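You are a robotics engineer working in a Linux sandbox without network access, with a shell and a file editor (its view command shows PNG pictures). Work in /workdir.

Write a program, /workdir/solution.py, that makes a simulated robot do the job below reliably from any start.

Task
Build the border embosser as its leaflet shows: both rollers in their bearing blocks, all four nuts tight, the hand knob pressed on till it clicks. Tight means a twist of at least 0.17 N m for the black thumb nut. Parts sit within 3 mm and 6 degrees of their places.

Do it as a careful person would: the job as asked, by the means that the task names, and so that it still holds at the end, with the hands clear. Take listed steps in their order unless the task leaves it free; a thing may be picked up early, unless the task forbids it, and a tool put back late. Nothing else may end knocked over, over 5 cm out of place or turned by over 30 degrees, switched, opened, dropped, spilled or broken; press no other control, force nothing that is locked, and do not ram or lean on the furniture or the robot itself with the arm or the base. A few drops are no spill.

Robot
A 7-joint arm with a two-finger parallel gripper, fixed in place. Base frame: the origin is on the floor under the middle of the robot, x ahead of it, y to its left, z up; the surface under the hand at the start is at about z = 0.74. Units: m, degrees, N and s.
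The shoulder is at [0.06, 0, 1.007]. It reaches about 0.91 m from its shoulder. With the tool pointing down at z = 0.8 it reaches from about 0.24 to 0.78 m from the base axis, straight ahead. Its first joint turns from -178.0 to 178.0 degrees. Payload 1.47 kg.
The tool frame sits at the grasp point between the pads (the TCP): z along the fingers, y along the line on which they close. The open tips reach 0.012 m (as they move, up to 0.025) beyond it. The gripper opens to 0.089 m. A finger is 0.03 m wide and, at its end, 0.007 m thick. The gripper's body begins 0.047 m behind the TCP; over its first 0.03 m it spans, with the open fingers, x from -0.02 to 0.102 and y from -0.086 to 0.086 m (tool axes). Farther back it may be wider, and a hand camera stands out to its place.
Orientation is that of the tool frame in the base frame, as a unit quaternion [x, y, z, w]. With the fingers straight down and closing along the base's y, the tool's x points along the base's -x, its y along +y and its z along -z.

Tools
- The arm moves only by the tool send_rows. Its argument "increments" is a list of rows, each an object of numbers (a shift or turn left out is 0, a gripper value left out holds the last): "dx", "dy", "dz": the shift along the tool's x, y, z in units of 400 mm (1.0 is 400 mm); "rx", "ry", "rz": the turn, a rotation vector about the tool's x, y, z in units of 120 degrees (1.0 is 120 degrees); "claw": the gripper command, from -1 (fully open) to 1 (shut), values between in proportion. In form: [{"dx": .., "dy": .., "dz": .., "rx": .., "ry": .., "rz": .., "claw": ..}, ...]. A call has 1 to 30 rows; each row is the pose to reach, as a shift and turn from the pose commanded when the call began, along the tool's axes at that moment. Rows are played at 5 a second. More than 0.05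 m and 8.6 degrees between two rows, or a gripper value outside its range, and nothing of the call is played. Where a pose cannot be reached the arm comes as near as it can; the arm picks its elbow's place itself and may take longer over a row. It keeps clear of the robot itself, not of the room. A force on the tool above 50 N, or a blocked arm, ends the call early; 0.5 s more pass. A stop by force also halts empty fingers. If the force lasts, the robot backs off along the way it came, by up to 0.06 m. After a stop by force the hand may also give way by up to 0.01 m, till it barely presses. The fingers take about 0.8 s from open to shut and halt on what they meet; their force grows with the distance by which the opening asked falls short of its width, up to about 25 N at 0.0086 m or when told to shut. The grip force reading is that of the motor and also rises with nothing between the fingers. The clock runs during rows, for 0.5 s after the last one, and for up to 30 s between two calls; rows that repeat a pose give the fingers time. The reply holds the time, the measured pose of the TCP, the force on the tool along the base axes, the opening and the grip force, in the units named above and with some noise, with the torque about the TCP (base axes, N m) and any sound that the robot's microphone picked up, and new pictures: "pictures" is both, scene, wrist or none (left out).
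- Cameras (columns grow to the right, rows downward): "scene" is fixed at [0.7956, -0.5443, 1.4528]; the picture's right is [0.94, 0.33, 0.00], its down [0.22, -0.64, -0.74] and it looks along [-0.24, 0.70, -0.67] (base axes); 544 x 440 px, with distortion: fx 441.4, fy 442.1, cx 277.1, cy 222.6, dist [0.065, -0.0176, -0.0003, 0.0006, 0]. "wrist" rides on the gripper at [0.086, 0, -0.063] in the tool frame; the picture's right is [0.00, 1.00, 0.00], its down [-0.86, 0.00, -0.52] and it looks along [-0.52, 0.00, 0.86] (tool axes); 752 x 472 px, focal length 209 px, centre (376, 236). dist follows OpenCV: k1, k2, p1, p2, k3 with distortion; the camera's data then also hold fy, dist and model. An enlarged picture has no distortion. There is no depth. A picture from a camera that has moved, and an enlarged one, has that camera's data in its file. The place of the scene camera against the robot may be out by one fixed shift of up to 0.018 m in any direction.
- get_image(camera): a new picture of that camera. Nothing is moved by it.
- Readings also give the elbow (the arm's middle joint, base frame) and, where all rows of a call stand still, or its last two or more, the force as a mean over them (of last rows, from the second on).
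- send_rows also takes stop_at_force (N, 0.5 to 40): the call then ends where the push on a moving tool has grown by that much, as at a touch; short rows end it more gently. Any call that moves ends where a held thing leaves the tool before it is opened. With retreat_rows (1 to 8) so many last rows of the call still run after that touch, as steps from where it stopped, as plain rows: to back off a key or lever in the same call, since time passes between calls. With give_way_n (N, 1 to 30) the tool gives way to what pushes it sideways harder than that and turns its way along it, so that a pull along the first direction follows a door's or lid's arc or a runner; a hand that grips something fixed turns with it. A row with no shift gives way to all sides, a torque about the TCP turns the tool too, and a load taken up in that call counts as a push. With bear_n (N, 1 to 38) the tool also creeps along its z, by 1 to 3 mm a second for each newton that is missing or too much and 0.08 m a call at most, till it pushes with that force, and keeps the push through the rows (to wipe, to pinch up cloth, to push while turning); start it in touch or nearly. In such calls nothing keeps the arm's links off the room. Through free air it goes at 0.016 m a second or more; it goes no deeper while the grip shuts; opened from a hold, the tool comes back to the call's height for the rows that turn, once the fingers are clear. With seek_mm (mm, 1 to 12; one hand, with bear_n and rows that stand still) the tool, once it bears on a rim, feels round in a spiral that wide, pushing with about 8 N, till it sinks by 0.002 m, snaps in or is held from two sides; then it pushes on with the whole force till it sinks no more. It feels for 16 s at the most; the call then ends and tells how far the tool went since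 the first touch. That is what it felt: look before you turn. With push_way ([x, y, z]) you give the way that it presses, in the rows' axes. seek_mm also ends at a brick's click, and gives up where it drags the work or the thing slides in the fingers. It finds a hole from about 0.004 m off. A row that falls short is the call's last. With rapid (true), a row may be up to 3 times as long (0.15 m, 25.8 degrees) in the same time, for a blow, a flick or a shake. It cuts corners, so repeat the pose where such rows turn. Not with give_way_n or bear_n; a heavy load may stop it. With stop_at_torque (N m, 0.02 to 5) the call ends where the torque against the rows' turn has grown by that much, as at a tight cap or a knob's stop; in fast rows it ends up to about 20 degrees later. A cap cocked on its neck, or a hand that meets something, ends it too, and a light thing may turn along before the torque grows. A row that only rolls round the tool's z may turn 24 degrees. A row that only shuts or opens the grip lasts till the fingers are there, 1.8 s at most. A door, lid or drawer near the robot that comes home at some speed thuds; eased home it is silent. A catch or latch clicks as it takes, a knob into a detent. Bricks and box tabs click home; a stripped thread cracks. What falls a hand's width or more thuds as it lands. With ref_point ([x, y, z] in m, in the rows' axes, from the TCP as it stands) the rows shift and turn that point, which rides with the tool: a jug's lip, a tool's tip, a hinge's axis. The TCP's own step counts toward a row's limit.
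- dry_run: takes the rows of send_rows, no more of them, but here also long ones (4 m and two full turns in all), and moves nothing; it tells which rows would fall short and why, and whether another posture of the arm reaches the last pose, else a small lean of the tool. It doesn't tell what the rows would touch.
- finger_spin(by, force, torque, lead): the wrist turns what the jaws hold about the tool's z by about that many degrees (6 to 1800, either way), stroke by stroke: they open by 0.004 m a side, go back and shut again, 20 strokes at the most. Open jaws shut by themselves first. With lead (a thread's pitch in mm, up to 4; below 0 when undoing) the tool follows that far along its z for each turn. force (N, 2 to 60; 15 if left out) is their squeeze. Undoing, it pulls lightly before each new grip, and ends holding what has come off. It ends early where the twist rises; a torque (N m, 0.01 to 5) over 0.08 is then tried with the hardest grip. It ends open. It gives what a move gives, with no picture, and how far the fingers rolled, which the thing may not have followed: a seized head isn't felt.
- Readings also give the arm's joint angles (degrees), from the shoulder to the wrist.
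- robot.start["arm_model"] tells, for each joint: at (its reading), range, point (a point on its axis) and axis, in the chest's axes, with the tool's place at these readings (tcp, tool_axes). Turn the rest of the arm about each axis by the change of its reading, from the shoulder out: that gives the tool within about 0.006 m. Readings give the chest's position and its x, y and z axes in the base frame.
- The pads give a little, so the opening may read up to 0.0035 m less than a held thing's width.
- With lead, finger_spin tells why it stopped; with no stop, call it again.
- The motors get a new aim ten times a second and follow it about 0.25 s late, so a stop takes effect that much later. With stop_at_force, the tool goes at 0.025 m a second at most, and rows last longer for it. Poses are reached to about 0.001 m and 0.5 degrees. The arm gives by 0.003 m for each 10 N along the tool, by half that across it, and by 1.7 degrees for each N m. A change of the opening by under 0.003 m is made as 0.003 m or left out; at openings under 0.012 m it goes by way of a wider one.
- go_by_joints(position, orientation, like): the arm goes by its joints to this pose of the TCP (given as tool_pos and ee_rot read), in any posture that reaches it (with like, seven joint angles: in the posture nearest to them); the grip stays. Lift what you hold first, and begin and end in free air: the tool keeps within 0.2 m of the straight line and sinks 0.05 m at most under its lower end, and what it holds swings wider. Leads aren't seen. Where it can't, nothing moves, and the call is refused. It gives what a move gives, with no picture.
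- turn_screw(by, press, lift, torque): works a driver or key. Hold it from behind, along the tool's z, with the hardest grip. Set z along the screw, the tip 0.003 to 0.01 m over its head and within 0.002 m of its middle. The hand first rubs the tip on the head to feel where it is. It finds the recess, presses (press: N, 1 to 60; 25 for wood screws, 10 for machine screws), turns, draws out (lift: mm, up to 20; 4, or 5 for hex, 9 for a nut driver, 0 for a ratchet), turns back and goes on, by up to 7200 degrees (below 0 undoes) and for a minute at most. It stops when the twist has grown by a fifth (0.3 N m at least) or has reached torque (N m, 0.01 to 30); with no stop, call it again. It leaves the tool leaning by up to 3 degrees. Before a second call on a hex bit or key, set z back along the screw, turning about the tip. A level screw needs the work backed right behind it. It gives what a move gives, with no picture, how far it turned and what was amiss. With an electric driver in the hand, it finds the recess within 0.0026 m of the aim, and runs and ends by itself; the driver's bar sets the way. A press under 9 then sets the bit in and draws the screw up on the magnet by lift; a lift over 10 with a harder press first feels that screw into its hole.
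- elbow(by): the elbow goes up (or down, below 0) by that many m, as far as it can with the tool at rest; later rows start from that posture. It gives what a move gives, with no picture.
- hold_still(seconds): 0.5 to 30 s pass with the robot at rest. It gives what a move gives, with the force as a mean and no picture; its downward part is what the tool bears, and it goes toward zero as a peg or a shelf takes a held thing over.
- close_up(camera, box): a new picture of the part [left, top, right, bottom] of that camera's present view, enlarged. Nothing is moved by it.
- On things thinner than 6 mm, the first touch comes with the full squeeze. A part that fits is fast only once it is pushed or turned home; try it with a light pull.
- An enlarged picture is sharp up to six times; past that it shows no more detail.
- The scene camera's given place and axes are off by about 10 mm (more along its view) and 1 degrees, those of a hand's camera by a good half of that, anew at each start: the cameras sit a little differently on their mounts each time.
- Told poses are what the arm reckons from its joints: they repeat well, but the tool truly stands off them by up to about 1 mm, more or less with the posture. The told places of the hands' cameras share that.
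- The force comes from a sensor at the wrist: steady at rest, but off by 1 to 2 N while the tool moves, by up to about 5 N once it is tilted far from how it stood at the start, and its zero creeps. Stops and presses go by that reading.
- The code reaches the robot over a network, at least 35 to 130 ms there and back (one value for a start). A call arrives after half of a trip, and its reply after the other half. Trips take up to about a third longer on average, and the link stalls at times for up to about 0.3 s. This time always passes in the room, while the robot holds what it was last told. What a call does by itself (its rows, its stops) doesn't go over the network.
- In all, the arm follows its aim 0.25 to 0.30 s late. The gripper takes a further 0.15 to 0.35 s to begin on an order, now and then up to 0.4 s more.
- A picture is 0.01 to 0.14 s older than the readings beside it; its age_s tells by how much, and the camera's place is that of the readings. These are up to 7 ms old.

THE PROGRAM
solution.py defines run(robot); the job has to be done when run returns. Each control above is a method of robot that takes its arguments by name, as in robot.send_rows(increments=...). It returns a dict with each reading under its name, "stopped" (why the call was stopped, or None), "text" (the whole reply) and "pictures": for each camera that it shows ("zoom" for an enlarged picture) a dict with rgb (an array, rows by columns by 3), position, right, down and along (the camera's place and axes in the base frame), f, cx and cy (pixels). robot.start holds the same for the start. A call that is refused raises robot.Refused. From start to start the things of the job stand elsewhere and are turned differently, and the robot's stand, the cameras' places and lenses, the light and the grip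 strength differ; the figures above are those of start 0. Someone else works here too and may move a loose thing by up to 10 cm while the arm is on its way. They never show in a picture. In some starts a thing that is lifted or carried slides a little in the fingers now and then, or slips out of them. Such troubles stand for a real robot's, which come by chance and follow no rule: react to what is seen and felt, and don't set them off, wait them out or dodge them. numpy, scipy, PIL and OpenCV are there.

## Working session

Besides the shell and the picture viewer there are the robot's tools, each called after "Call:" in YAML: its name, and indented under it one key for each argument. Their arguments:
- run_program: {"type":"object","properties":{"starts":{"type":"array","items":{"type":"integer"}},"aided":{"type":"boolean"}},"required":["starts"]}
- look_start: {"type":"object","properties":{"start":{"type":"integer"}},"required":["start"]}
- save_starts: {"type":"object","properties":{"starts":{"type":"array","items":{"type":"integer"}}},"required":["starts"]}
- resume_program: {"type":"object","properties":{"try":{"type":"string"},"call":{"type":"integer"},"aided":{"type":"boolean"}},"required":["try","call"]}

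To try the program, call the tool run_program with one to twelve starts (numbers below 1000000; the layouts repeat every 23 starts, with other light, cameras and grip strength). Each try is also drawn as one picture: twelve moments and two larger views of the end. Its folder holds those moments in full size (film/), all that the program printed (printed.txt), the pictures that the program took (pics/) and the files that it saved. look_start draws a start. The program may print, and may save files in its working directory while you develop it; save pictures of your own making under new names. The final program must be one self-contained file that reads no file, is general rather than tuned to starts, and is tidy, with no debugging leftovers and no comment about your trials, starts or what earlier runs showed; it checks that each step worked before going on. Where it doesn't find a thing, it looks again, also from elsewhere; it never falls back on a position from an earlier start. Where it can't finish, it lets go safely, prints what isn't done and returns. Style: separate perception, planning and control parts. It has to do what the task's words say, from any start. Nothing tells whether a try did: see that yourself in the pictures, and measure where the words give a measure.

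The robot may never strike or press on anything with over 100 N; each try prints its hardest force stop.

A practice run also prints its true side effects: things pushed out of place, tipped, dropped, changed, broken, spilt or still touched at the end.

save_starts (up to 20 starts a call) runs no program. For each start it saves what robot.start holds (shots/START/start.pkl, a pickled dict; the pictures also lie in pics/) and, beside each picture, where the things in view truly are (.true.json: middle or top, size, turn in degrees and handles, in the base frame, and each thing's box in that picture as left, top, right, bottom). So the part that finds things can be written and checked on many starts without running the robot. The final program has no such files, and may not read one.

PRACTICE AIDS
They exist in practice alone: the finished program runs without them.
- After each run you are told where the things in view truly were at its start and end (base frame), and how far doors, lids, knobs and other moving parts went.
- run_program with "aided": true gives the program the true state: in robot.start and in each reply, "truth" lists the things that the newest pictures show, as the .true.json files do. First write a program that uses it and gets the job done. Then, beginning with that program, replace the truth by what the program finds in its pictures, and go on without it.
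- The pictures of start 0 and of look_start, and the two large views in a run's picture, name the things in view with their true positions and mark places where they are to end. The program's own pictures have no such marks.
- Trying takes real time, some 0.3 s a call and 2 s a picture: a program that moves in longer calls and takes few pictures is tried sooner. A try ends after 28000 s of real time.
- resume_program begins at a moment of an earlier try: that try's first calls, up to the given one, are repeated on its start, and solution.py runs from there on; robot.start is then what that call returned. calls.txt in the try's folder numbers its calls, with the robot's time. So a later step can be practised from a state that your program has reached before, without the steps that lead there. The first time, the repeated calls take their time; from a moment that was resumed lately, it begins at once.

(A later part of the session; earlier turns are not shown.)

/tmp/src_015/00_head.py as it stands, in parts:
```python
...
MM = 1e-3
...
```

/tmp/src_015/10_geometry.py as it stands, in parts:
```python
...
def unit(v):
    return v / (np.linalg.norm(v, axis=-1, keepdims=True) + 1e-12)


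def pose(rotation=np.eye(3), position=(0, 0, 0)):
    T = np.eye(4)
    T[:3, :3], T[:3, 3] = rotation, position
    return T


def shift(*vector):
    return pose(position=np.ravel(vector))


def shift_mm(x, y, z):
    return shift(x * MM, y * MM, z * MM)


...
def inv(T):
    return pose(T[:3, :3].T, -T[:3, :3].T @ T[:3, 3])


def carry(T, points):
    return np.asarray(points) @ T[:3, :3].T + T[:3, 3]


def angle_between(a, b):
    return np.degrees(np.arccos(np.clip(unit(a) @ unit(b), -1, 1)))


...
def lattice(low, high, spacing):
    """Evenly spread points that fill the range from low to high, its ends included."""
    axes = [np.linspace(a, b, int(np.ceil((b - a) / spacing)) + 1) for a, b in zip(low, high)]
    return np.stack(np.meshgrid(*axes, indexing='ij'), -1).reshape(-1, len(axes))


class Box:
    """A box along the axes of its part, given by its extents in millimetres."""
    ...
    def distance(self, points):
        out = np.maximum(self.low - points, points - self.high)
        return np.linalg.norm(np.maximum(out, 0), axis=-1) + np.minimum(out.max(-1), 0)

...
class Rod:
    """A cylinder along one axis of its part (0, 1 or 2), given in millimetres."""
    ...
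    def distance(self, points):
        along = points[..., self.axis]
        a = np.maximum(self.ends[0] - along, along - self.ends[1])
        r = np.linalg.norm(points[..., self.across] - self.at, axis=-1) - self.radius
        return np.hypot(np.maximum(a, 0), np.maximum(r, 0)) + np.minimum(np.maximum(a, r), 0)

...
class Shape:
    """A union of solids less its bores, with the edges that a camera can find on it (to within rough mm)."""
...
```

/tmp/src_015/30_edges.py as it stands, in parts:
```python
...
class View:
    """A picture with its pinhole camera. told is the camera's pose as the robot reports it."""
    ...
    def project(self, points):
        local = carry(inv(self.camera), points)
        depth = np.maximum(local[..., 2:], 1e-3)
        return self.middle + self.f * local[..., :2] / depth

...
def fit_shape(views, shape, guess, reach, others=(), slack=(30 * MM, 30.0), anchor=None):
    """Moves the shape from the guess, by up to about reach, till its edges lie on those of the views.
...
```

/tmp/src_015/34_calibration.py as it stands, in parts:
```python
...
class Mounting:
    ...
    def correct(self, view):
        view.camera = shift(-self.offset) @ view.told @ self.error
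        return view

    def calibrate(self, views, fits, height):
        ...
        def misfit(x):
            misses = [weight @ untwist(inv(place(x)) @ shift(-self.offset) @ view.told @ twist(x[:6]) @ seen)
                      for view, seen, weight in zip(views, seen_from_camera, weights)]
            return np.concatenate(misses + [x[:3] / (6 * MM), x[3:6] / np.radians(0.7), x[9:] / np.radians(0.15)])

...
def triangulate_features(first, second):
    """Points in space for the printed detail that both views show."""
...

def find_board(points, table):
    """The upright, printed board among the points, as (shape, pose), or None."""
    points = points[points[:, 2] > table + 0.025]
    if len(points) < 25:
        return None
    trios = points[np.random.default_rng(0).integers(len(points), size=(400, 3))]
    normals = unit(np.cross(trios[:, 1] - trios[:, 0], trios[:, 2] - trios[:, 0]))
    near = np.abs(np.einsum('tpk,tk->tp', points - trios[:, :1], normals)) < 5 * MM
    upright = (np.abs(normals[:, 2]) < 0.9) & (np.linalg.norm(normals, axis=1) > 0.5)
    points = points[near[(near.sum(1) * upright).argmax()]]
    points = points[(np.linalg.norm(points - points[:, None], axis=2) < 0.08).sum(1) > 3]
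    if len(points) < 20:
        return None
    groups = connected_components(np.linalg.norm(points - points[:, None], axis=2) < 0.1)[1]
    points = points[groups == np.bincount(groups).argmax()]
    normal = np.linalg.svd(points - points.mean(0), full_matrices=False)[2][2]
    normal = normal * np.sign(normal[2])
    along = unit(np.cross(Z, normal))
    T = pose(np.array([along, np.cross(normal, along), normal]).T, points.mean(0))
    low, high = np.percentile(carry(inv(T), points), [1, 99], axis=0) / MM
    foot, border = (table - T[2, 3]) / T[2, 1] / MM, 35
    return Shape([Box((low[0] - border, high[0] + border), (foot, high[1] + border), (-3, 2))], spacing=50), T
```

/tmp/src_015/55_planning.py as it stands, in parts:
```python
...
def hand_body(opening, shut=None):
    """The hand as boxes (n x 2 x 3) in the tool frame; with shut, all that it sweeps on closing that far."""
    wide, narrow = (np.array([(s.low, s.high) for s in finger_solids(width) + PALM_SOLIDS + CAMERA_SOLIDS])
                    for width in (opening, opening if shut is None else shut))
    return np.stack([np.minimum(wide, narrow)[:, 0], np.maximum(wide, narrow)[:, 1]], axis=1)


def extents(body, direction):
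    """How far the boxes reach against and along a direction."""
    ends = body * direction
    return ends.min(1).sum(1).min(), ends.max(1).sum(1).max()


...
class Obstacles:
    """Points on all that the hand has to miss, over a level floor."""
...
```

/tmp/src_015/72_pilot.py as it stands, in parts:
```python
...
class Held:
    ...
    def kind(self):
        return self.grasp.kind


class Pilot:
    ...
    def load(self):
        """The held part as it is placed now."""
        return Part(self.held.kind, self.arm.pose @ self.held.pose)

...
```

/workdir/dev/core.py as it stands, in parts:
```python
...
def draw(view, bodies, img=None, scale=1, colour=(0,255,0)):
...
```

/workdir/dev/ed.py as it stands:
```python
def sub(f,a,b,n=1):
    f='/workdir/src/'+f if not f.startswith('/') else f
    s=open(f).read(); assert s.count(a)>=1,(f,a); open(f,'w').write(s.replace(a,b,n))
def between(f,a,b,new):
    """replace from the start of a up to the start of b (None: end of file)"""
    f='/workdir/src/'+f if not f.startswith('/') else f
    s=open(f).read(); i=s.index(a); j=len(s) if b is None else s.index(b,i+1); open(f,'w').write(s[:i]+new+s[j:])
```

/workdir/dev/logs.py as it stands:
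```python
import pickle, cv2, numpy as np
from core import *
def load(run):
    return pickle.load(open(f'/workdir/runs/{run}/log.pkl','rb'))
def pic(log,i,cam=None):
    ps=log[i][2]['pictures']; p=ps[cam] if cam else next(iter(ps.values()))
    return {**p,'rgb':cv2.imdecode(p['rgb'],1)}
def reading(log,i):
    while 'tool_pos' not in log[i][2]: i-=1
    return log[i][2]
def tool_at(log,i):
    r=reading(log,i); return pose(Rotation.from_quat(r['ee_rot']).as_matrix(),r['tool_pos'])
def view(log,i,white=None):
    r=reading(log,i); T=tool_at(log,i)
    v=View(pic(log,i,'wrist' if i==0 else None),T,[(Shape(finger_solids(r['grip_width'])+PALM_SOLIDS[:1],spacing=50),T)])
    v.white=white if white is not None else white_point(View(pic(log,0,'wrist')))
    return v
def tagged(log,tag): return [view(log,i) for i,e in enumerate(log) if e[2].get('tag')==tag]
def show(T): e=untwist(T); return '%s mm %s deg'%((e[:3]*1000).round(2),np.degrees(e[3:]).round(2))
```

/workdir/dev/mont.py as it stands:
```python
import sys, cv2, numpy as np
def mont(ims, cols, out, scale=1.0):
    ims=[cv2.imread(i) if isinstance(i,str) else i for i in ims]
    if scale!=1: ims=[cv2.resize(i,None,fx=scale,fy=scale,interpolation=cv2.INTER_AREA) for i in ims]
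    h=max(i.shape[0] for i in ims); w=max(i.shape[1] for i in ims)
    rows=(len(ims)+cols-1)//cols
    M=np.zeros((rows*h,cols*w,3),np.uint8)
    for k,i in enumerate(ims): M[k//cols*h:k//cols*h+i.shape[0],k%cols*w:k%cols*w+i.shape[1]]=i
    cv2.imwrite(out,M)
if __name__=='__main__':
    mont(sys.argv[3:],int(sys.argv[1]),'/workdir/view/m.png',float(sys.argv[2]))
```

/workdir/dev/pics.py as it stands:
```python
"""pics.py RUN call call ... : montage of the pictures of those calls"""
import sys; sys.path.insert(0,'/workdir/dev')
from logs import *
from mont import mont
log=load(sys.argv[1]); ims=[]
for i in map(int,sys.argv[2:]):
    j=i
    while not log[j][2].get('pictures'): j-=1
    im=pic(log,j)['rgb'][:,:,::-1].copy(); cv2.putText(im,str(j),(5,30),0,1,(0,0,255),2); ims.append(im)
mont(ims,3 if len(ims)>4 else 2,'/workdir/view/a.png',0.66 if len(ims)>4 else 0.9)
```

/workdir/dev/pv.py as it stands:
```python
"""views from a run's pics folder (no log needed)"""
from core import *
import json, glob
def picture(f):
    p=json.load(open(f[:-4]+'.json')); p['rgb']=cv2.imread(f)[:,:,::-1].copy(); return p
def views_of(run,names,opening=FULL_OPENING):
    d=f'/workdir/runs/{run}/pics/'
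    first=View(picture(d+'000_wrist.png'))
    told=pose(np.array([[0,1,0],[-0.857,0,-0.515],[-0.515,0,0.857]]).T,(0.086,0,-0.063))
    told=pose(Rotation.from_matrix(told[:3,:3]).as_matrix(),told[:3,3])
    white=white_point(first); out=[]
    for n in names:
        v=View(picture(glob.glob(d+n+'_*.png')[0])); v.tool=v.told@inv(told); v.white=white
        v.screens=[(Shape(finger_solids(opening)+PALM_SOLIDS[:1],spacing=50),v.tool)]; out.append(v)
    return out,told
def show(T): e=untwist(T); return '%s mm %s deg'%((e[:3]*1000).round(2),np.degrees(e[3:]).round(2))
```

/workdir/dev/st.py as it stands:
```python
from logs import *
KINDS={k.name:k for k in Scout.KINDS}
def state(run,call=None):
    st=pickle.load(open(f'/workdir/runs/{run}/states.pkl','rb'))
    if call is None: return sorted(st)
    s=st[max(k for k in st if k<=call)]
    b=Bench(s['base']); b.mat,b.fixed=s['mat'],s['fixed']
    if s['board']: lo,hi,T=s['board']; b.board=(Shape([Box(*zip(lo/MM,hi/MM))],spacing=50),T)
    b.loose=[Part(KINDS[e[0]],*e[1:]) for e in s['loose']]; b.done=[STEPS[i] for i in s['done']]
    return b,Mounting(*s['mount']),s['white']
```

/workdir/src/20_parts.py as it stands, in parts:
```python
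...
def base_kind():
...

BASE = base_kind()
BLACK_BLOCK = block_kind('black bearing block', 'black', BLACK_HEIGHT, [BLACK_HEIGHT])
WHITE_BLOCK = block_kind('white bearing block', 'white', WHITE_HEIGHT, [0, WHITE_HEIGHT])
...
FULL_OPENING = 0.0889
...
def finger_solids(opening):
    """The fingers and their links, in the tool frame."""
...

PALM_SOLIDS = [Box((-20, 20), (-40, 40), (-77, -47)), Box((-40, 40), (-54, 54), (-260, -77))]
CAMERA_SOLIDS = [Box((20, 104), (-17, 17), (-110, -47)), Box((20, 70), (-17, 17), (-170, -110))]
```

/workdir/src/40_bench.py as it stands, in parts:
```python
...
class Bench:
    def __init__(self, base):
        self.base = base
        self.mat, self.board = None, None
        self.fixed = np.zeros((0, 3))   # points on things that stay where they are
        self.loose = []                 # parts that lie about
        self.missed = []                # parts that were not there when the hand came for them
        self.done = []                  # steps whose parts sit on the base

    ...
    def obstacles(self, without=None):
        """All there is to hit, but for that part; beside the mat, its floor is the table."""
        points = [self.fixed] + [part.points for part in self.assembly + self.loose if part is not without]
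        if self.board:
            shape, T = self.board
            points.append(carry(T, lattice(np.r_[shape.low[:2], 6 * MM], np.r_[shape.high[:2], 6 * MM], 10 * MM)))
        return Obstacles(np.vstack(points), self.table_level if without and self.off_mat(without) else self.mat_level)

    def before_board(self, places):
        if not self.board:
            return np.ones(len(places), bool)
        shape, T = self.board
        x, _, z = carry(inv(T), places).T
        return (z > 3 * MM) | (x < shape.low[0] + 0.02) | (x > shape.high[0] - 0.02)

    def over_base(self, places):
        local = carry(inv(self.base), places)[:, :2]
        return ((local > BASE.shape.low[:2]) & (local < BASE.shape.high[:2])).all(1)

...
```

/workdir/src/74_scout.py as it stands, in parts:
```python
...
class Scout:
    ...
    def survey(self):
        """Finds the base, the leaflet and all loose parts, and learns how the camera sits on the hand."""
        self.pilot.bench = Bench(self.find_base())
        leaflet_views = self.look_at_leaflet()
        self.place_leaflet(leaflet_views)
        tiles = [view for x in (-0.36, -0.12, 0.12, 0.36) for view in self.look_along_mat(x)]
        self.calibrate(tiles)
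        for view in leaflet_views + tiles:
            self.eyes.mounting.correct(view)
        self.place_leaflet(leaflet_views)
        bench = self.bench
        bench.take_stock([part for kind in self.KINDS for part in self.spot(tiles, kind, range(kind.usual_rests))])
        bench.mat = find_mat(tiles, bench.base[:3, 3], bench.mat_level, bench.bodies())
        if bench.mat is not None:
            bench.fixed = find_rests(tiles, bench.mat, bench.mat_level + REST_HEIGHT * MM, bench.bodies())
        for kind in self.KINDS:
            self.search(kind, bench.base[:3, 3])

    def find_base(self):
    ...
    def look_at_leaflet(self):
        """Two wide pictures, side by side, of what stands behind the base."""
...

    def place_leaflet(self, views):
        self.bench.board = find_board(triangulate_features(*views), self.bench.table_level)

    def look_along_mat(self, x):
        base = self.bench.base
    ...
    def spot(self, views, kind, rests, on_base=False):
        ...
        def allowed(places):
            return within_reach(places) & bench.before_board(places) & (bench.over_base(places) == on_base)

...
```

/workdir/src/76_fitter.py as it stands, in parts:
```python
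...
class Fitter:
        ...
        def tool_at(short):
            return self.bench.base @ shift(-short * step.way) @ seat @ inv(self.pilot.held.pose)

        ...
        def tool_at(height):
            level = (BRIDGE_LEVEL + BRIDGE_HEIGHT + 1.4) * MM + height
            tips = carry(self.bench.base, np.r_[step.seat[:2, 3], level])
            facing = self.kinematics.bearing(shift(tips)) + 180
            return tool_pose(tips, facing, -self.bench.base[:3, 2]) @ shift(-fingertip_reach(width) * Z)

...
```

```bash
cd /workdir/dev; python3 - <<'P'
from st import *
log=load('017_start18')
b,m,w=state('017_start18',213)
for i in (210,211,212):
    r=log[i][2]; T=tool_at(log,i)
    print(i,log[i][0],r['tool_pos'],r['ft_force'],r['moment'],r['joint angles'],r['grip_width'])
    print((inv(b.base)@T).round(3))
    body=hand_body(r['grip_width'])
    print([round((T[2,3]+extents(x[None],T[2,:3])[0])*1000,1) for x in body])
print(log[211][1]['increments'][-1], b.mat_level)
for p in b.loose: print(p.kind.name,(carry(inv(b.base),p.middle)*1000).round())
T=tool_at(log,211)
hand=Shape(finger_solids(log[211][2]['grip_width'])+PALM_SOLIDS+CAMERA_SOLIDS,spacing=50)
for p in b.loose+b.assembly: print(p.kind.name, round(hand.distance(carry(inv(T),p.points)).min()*1000,1),end='; ')
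print('fixed',hand.distance(carry(inv(T),b.fixed[:-4])).min())
P
ls ../runs/017_start18/film; python3 pics.py 017_start18 209 216 218 228
```

```text
210 send_rows [0.3095, 0.4999, 0.7811] [-0.6, -0.4, -0.7] [-0.04, -0.12, 0.06] [106.1, 62.5, -30.1, 80.7, -35.1, 79.2, 131.9] 0.0887
[[ 0.329  0.241  0.913 -0.205]
 [ 0.087 -0.971  0.224 -0.082]
 [ 0.94   0.006 -0.34   0.02 ]
 [ 0.     0.     0.     1.   ]]
[np.float64(762.7), np.float64(771.1), np.float64(775.1), np.float64(785.5), np.float64(762.9), np.float64(771.3), np.float64(775.3), np.float64(785.7), np.float64(778.3), np.float64(769.8), np.float64(816.0), np.float64(837.6)]
211 send_rows [0.338, 0.4832, 0.7696] [-0.1, -0.5, 0.0] [0.01, -0.05, 0.03] [104.4, 62.0, -31.0, 84.7, -36.6, 74.6, 133.0] 0.0887
[[ 0.329  0.241  0.913 -0.173]
 [ 0.087 -0.971  0.224 -0.074]
 [ 0.94   0.006 -0.34   0.009]
 [ 0.     0.     0.     1.   ]]
[np.float64(751.2), np.float64(759.6), np.float64(763.6), np.float64(774.0), np.float64(751.4), np.float64(759.8), np.float64(763.8), np.float64(774.2), np.float64(766.8), np.float64(758.3), np.float64(804.5), np.float64(826.1)]
212 send_rows [0.3369, 0.4846, 0.7698] [-0.5, -0.1, -0.2] [0.01, -0.06, 0.04] [104.4, 62.1, -30.9, 84.4, -36.5, 74.8, 133.0] 0.0887
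[[ 0.329  0.241  0.913 -0.174]
 [ 0.087 -0.971  0.224 -0.074]
 [ 0.94   0.006 -0.34   0.009]
 [ 0.     0.     0.     1.   ]]
[np.float64(751.4), np.float64(759.8), np.float64(763.8), np.float64(774.2), np.float64(751.6), np.float64(760.0), np.float64(764.0), np.float64(774.4), np.float64(767.0), np.float64(758.5), np.float64(804.7), np.float64(826.3)]
{'dx': 0.0004261125649610009, 'dy': 3.496891237325661e-05, 'dz': 0.09986793014300471, 'rx': -0.0004652652801627176, 'ry': 0.00012401715686505483, 'rz': 0.0005046418988203354} 0.7466185605228367
bridge [-271. -174.    1.]
thumb nut [ 449. -181.  -11.]
thumb nut [ 295. -223.   -5.]
thumb nut [ 305. -108.   -6.]
hand knob [  69. -173.    8.]
thumb nut [ 174. -184.   -6.]
spacer [262. -80.  -6.]
spacer [ 374. -133.   -6.]
spacer [ 261. -116.   -6.]
spacer [165. -43.  -7.]
blue bearing block [-164.  -72.   -6.]
bridge 5.9; thumb nut 584.7; thumb nut 439.3; thumb nut 437.0; hand knob 205.1; thumb nut 312.4; spacer 400.9; spacer 511.1; spacer 397.5; spacer 311.8; blue bearing block 5.4; base 71.8; black bearing block 99.3; black bearing block 211.5; rubber roller 101.3; feed plate 108.4; white bearing block 99.5; white bearing block 211.5; gold roller 106.8; blue bearing block 106.0; fixed 0.058529133518606336
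00_0s.png
01_41s.png
02_106s.png
03_158s.png
04_223s.png
05_316s.png
06_532s.png
07_746s.png
08_1003s.png
09_1209s.png
10_1440s.png
11_1672s.png
```

View /workdir/view/a.png

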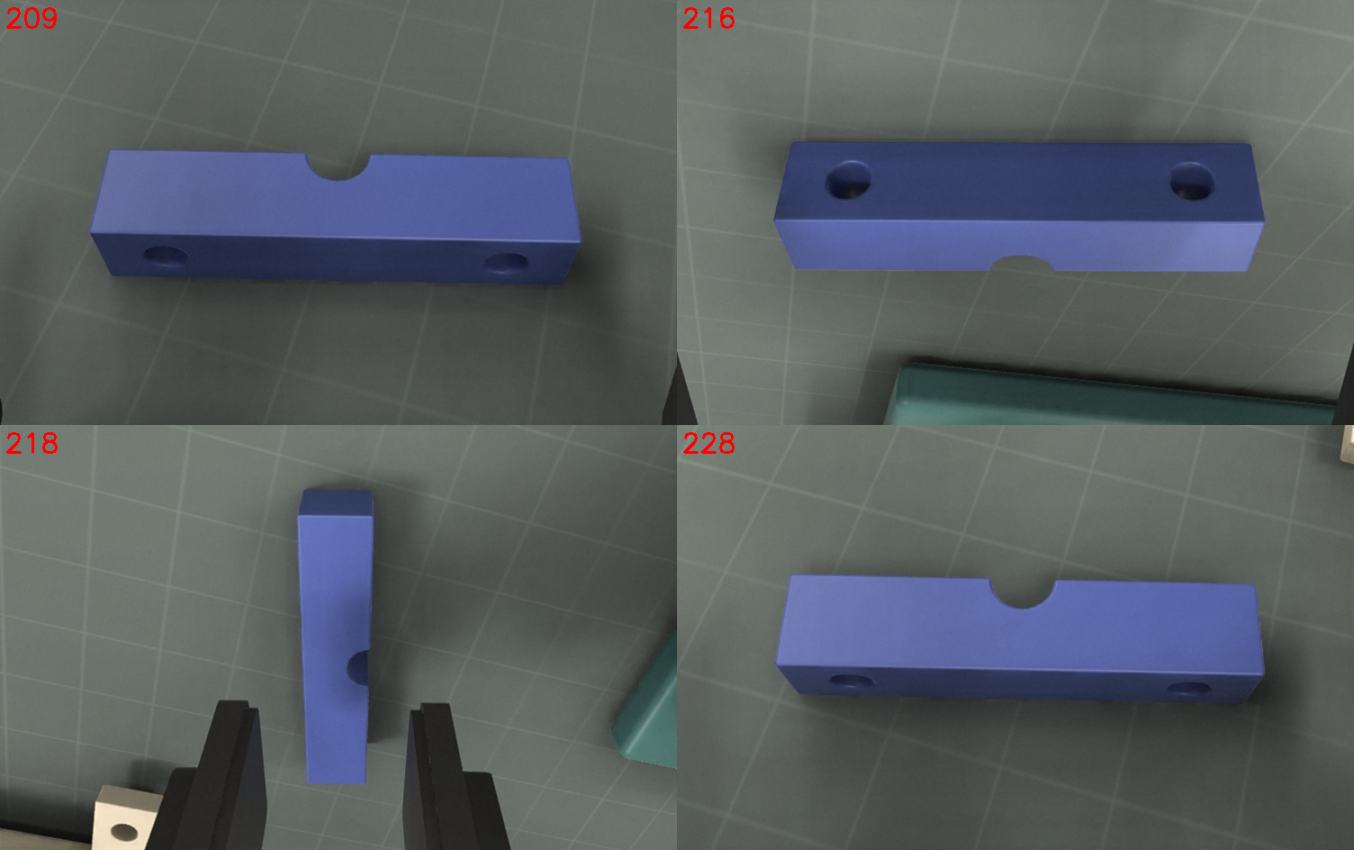

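```bash
cd /workdir/dev; python3 - <<'P'
from st import *
from mont import mont
ims=[]
for s in (0,3,5,8,9,11):
    st=pickle.load(open(f'/workdir/shots/{s}/start.pkl','rb')); p=st['pictures']['scene']
    v=View(p); T=pose(Rotation.from_quat(st['ee_rot']).as_matrix(),st['tool_pos'])
    hand=Shape(finger_solids(FULL_OPENING)+PALM_SOLIDS+CAMERA_SOLIDS,spacing=6)
    c=v.project(carry(T,(0,0,-0.1))); sc=4
    a=cv2.resize(v.rgb[:,:,::-1],None,fx=sc,fy=sc,interpolation=cv2.INTER_CUBIC)
    a=draw(v,[(hand,T)],scale=sc)
    x,y=(c*sc).astype(int); a=cv2.copyMakeBorder(a,400,400,400,400,0)
    ims.append(a[y+400-330:y+400+330,x+400-260:x+400+260]); print(p['position'],st['tool_pos'])
mont(ims,3,'/workdir/view/a.png')
P
```

```text
[ 0.7956 -0.5443  1.4528] [0.4381, 0.3048, 1.0148]
[ 0.7398 -0.5025  1.4162] [0.3042, 0.2292, 0.9881]
[ 0.5619 -0.5344  1.3975] [0.2695, 0.2841, 0.995]
[ 0.8728 -0.2099  1.5016] [0.4747, 0.0509, 1.0065]
[-0.181   0.4681  1.5146] [0.508, 0.0127, 1.0279]
[ 0.7303 -0.3335  1.4588] [0.3385, 0.1717, 1.0847]
```

View /workdir/view/a.png

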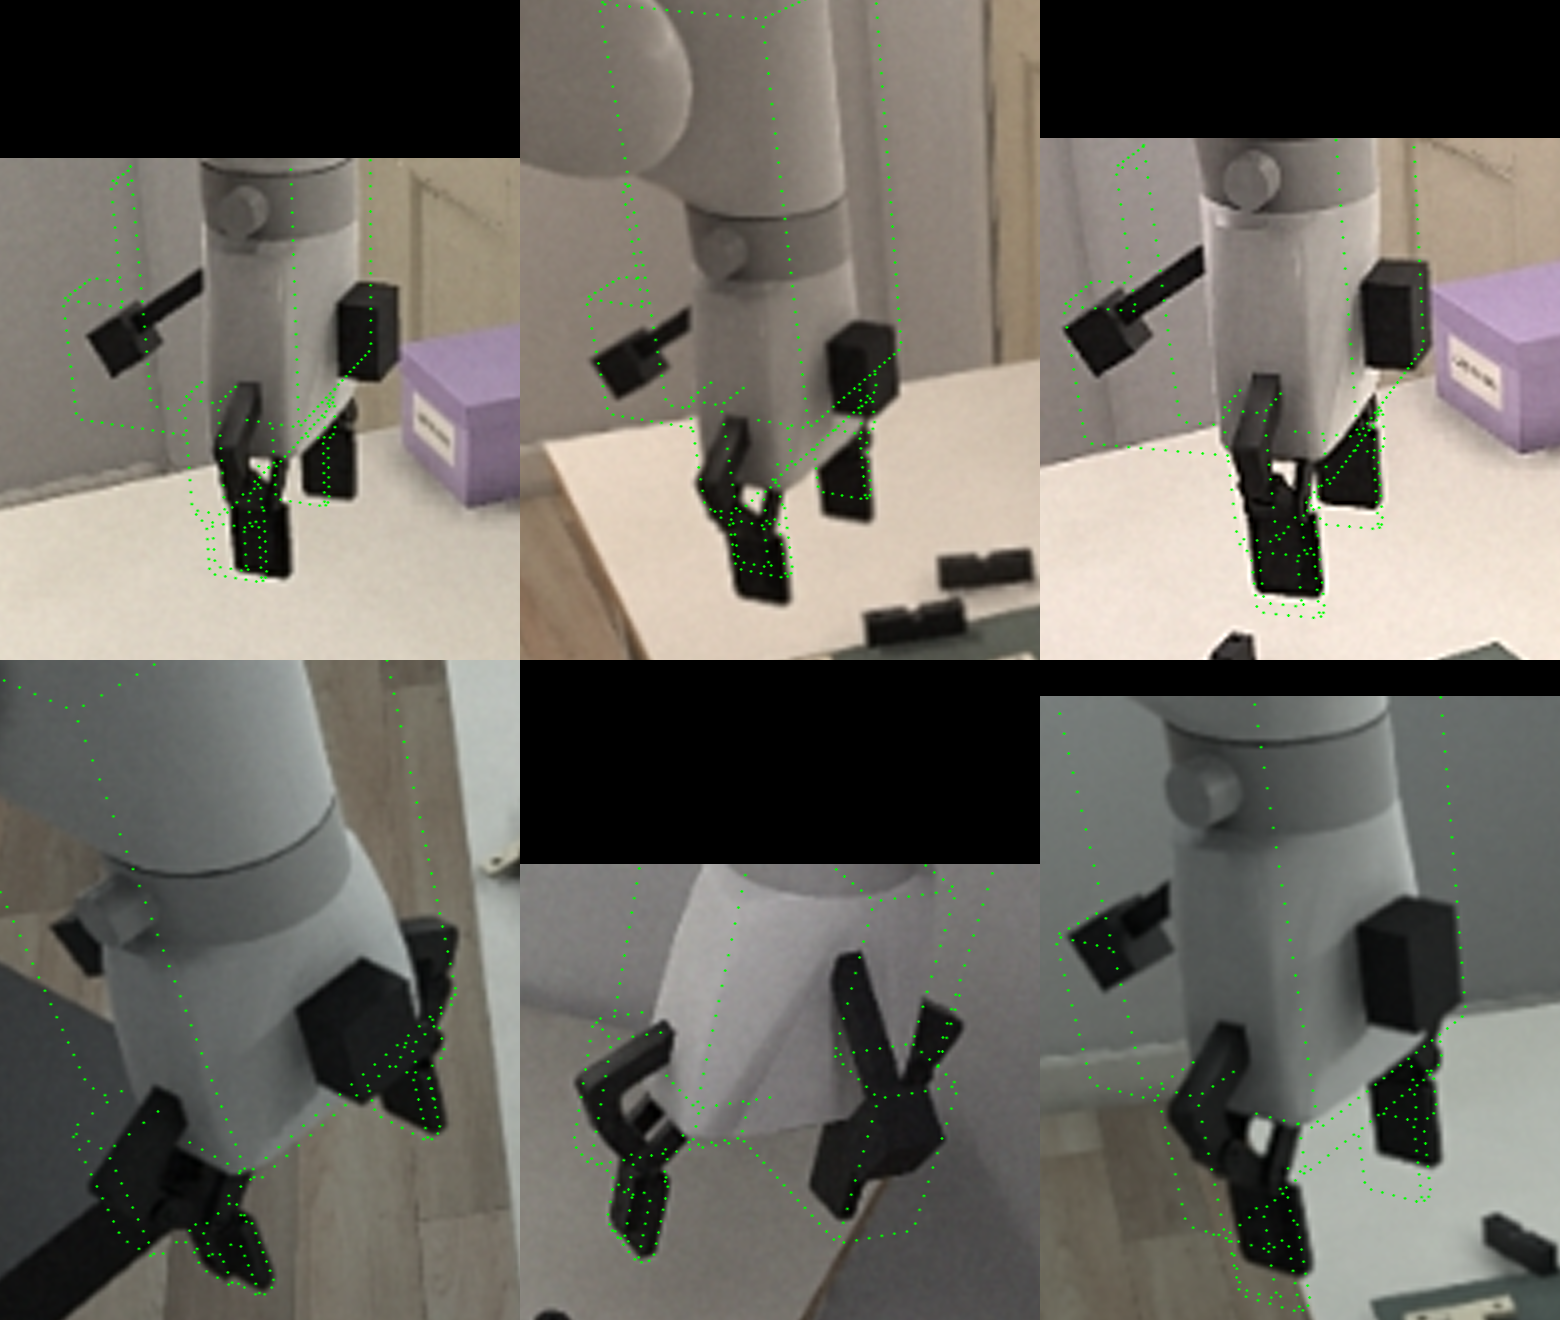

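```bash
cd /workdir/dev; python3 - <<'P'
from st import *
from mont import mont
ims=[]
for s,off in ((0,(24,-3)),(3,(0,27)),(5,(-1,-19)),(8,(3,0)),(11,(3,-36)),(1,(0,0))):
    st=pickle.load(open(f'/workdir/shots/{s}/start.pkl','rb')); p=st['pictures']['scene']
    v=View(p); T=pose(Rotation.from_quat(st['ee_rot']).as_matrix(),st['tool_pos']); sc=4
    v.middle=v.middle+np.array(off)/sc
    hand=Shape(finger_solids(FULL_OPENING)[::4]+[Box((-56,-24),(-18,18),(-126,-79)),Rod(2,(-190,-160),80)],spacing=4)
    c=v.project(carry(T,(0,0,-0.1)))
    a=draw(v,[(hand,T)],scale=sc)
    x,y=(c*sc).astype(int); a=cv2.copyMakeBorder(a,400,400,400,400,0)
    ims.append(a[y+400-260:y+400+260,x+400-260:x+400+260])
mont(ims,3,'/workdir/view/a.png')
P
```

```text
(no output)
```

View /workdir/view/a.png

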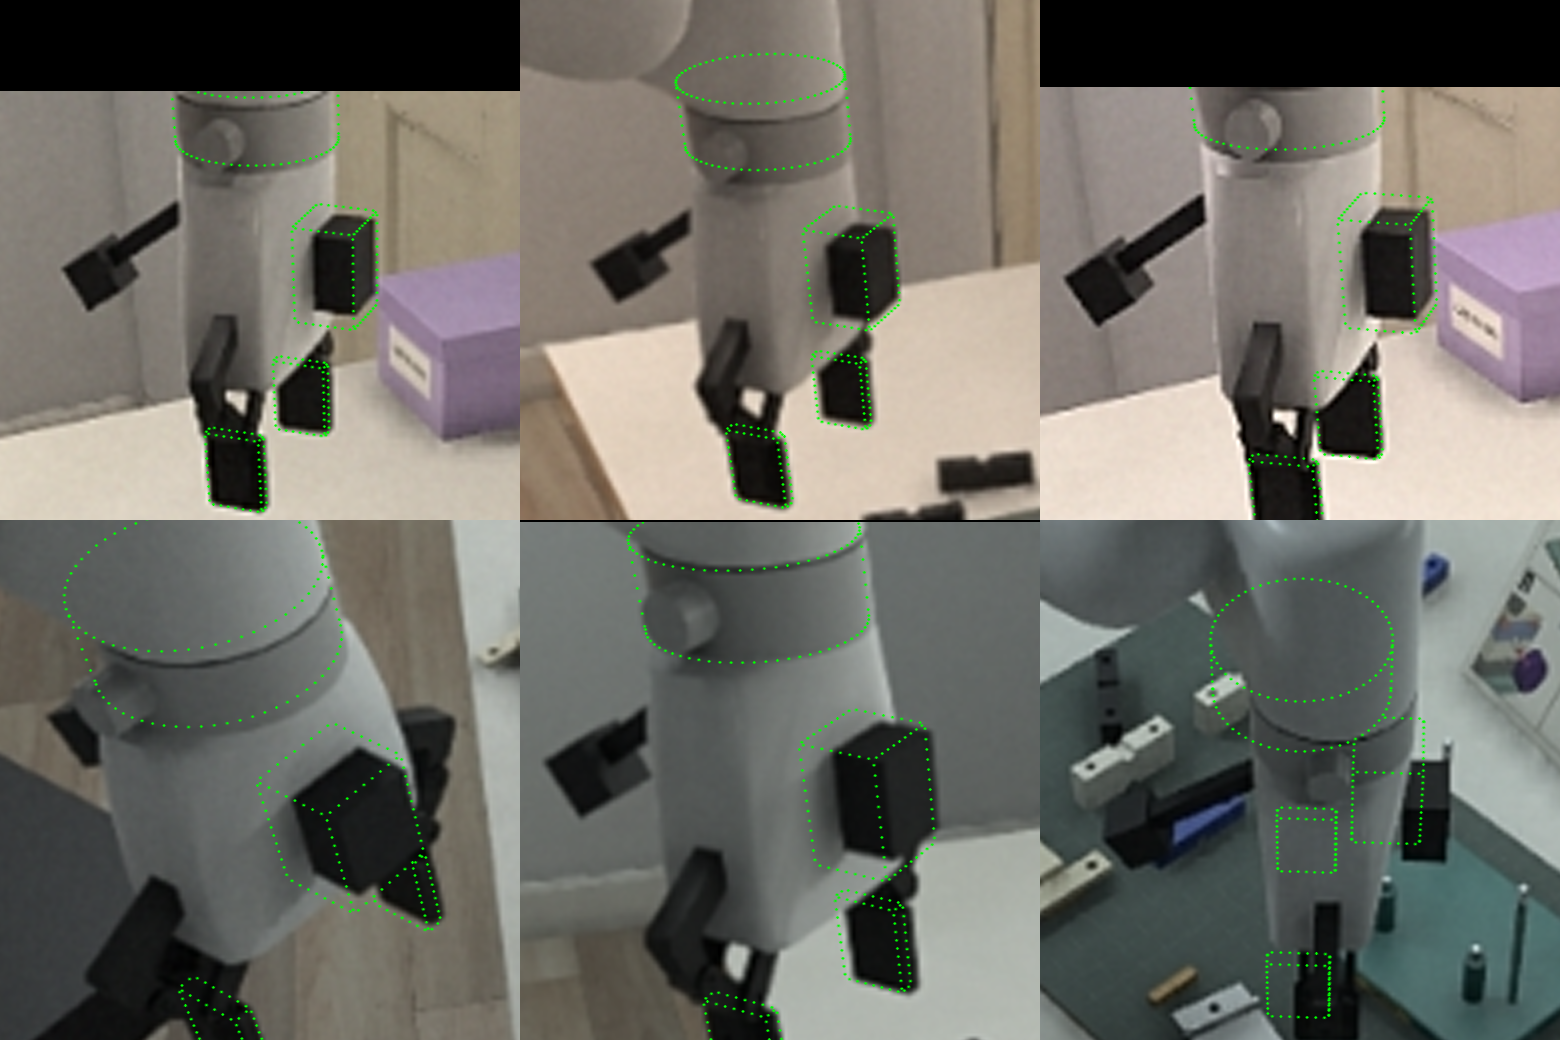

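```bash
cd /workdir/dev; cat ed.py; python3 - <<'P'
from ed import *
S='/workdir/src/'
sub('20_parts.py' if False else S+'20_parts.py','''PALM_SOLIDS = [Box((-20, 20), (-40, 40), (-77, -47)), Box((-40, 40), (-54, 54), (-260, -77))]''',
'''PALM_SOLIDS = [Box((-20, 20), (-40, 40), (-77, -47)), Box((-40, 40), (-54, 54), (-260, -77)),
               Box((-62, -20), (-17, 17), (-126, -82))]''')
P
grep -n "PALM_SOLIDS" ../src/*.py
```

```text
def sub(f,a,b,n=1):
    f='/workdir/src/'+f if not f.startswith('/') else f
    s=open(f).read(); assert s.count(a)>=1,(f,a); open(f,'w').write(s.replace(a,b,n))
def between(f,a,b,new):
    """replace from the start of a up to the start of b (None: end of file)"""
    f='/workdir/src/'+f if not f.startswith('/') else f
    s=open(f).read(); i=s.index(a); j=len(s) if b is None else s.index(b,i+1); open(f,'w').write(s[:i]+new+s[j:])
../src/20_parts.py:231:PALM_SOLIDS = [Box((-20, 20), (-40, 40), (-77, -47)), Box((-40, 40), (-54, 54), (-260, -77)),
../src/55_planning.py:10:    wide, narrow = (np.array([(s.low, s.high) for s in finger_solids(width) + PALM_SOLIDS + CAMERA_SOLIDS])
../src/70_arm.py:79:        hand = Shape(finger_solids(self.arm.opening) + PALM_SOLIDS[:1], spacing=50)
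```

```bash
cd /workdir/dev; python3 - <<'P'
from ed import *
sub('20_parts.py','''BASE = base_kind()
''','''def leaflet_shape():
    """The leaflet on its stand, with the frames of its pictures: x along its foot, y up its slope, z out of it."""
    frames = [Box((x, x + 79), (y, y + 86.5), (0, 0.4)) for x in np.arange(-200, 200, 80.2) for y in (101.5, 189.5)]
    return Shape([Box((-210, 210), (7, 307), (-3, 0)), Box((-200, 200), (14, 100.5), (0, 0.4))] + frames,
                 spacing=8, rough=1.0)


BASE, LEAFLET = base_kind(), leaflet_shape()
''')
between('34_calibration.py','def find_board',None,'''def find_leaflet(views, table):
    """The pose of the upright, printed leaflet that the two views show, or None."""
    points = triangulate_features(*views)
    points = points[points[:, 2] > table + 0.025]
    if len(points) < 25:
        return None
    trios = points[np.random.default_rng(0).integers(len(points), size=(400, 3))]
    normals = unit(np.cross(trios[:, 1] - trios[:, 0], trios[:, 2] - trios[:, 0]))
    near = np.abs(np.einsum('tpk,tk->tp', points - trios[:, :1], normals)) < 5 * MM
    upright = (np.abs(normals[:, 2]) < 0.9) & (np.linalg.norm(normals, axis=1) > 0.5)
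    points = points[near[(near.sum(1) * upright).argmax()]]
    points = points[(np.linalg.norm(points - points[:, None], axis=2) < 0.08).sum(1) > 3]
    if len(points) < 20:
        return None
    groups = connected_components(np.linalg.norm(points - points[:, None], axis=2) < 0.1)[1]
    points = points[groups == np.bincount(groups).argmax()]
    normal = np.linalg.svd(points - points.mean(0), full_matrices=False)[2][2]
    normal = normal * np.sign(normal[2])
    along = unit(np.cross(Z, normal))
    T = pose(np.array([along, np.cross(normal, along), normal]).T, points.mean(0))
    T = T @ shift(np.percentile(carry(inv(T), points)[:, 0], [1, 99]).mean(), (table - T[2, 3]) / T[2, 1], 0)
    fits = [fit_shape(views, LEAFLET, T @ shift_mm(x, 0, 0), 8 * MM, slack=(10 * MM, 1.5)) for x in (-20, 0, 20)]
    return max(fits, key=lambda fit: fit.support).pose
''')
sub('34_calibration.py','''misses + [x[:3] / (6 * MM), x[3:6]''','''misses + [x[:3] / (10 * MM), x[3:6]''')
sub('40_bench.py','self.mat, self.board = None, None','self.mat, self.leaflet = None, None')
between('40_bench.py','        if self.board:\n','        return Obstacles(','''        if self.leaflet is not None:
            face = lattice(LEAFLET.low * (1, 0, 0) + (-4 * MM, 0, 5 * MM), LEAFLET.high + 4.6 * MM, 10 * MM)
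            points.append(carry(self.leaflet, face))
''')
between('40_bench.py','    def before_board','    def over_base','''    def before_leaflet(self, places):
        if self.leaflet is None:
            return np.ones(len(places), bool)
        x, _, z = carry(inv(self.leaflet), places).T
        return (z > 3 * MM) | (np.abs(x) > LEAFLET.high[0])

''')
sub('74_scout.py','bench.before_board(places)','bench.before_leaflet(places)')
sub('74_scout.py','''    def place_leaflet(self, views):
        self.bench.board = find_board(triangulate_features(*views), self.bench.table_level)

''','')
sub('74_scout.py','''        self.pilot.bench = Bench(self.find_base())
        leaflet_views = self.look_at_leaflet()
        self.place_leaflet(leaflet_views)
''','''        bench = self.pilot.bench = Bench(self.find_base())
        leaflet_views = self.look_at_leaflet()
        bench.leaflet = find_leaflet(leaflet_views, bench.table_level)
''')
sub('74_scout.py','''        self.place_leaflet(leaflet_views)
        bench = self.bench
''','''        bench.leaflet = find_leaflet(leaflet_views, bench.table_level)
''')
P
python3 - <<'P'
from pv import *
import time
print(len(LEAFLET.edge_points), lattice(LEAFLET.low * (1, 0, 0) + (-4 * MM, 0, 5 * MM), LEAFLET.high + 4.6 * MM, 10 * MM).shape)
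from logs import *
from mont import mont
ims=[]
for s in (10,11,12,13,14,15,16,17,18,20,21):
    run=f'017_start{s}'; st=pickle.load(open(f'/workdir/runs/{run}/states.pkl','rb')); S=st[min(st)]; m=Mounting(*S['mount']); log=load(run)
    idx=[i for i in range(1,12) if log[i][0]=='get_image'][-2:]
    raw=[view(log,i) for i in idx]; t0=time.time(); T0=find_leaflet(raw,0.74); dt=time.time()-t0
    vs=[m.correct(view(log,i)) for i in idx]
    T=find_leaflet(vs,S['base'][2,3]-0.02)
    f=fit_shape(vs,LEAFLET,T,2*MM)
    print(s,(carry(inv(S['base']),T[:3,3])*1000).round(1),'slope %.1f'%angle_between(T[:3,2],Z),'roll %.2f'%np.degrees(T[2,0]),'%.2f'%f.support,show(inv(T)@T0),'%.1fs'%dt)
    if s in (12,14,21,18): ims.append(draw(vs[0],[(LEAFLET,T)],scale=2)[:520,250:1150])
    if s==21:
        for i in (214,217): ims.append(draw(m.correct(view(log,i)),[(LEAFLET,T)]))
mont(ims,2,'/workdir/view/a.png',0.9)
P
```

```text
1203 (1452, 3)
10 [-36.3 141.2 -20.7] slope 60.1 roll -0.25 0.70 [ 5.47  4.7  -2.32] mm [ 0.3  -0.33 -0.03] deg 0.6s
11 [-72.6 126.9 -20. ] slope 59.7 roll -0.27 0.66 [ 1.47 -0.28  2.35] mm [-0.61  0.58  0.34] deg 0.6s
12 [-35.  111.1 -21.4] slope 60.3 roll -0.47 0.60 [-1.68 -7.29 -1.09] mm [-0.43  0.55  0.09] deg 0.6s
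13 [ 70.4 144.9 -20.6] slope 60.2 roll -0.40 0.62 [ 0.99  0.5  -3.62] mm [ 0.24 -0.41 -0.17] deg 0.6s
14 [-74.2 128.9 -21.2] slope 60.1 roll -0.27 0.55 [-1.17  8.78 -7.43] mm [-0.51 -0.49 -0.29] deg 0.6s
15 [ 51.8 135.6 -21.1] slope 60.6 roll -0.45 0.58 [-8.52 -1.49 -6.83] mm [ 0.71  0.09 -1.11] deg 0.7s
16 [104.5 141.8 -20.4] slope 60.6 roll -0.41 0.62 [ -1.56   1.49 -10.17] mm [0.49 0.   0.18] deg 0.6s
17 [-47.8 144.9 -21.5] slope 60.2 roll -0.44 0.55 [-12.41  -2.64   2.75] mm [-0.25  0.9  -0.22] deg 0.6s
18 [ 20.5 125.1 -20.8] slope 60.1 roll -0.38 0.64 [-3.15  0.79 -0.72] mm [ 0.34 -0.6  -0.58] deg 0.6s
20 [-105.3  141.2  -21.3] slope 60.0 roll -0.24 0.63 [-1.87 -5.38 -0.53] mm [ 0.09  0.08 -0.26] deg 0.5s
21 [ 40.4 143.  -20.5] slope 60.2 roll -0.38 0.70 [ 1.19 -1.24 -6.77] mm [0.08 0.08 0.18] deg 0.5s
```

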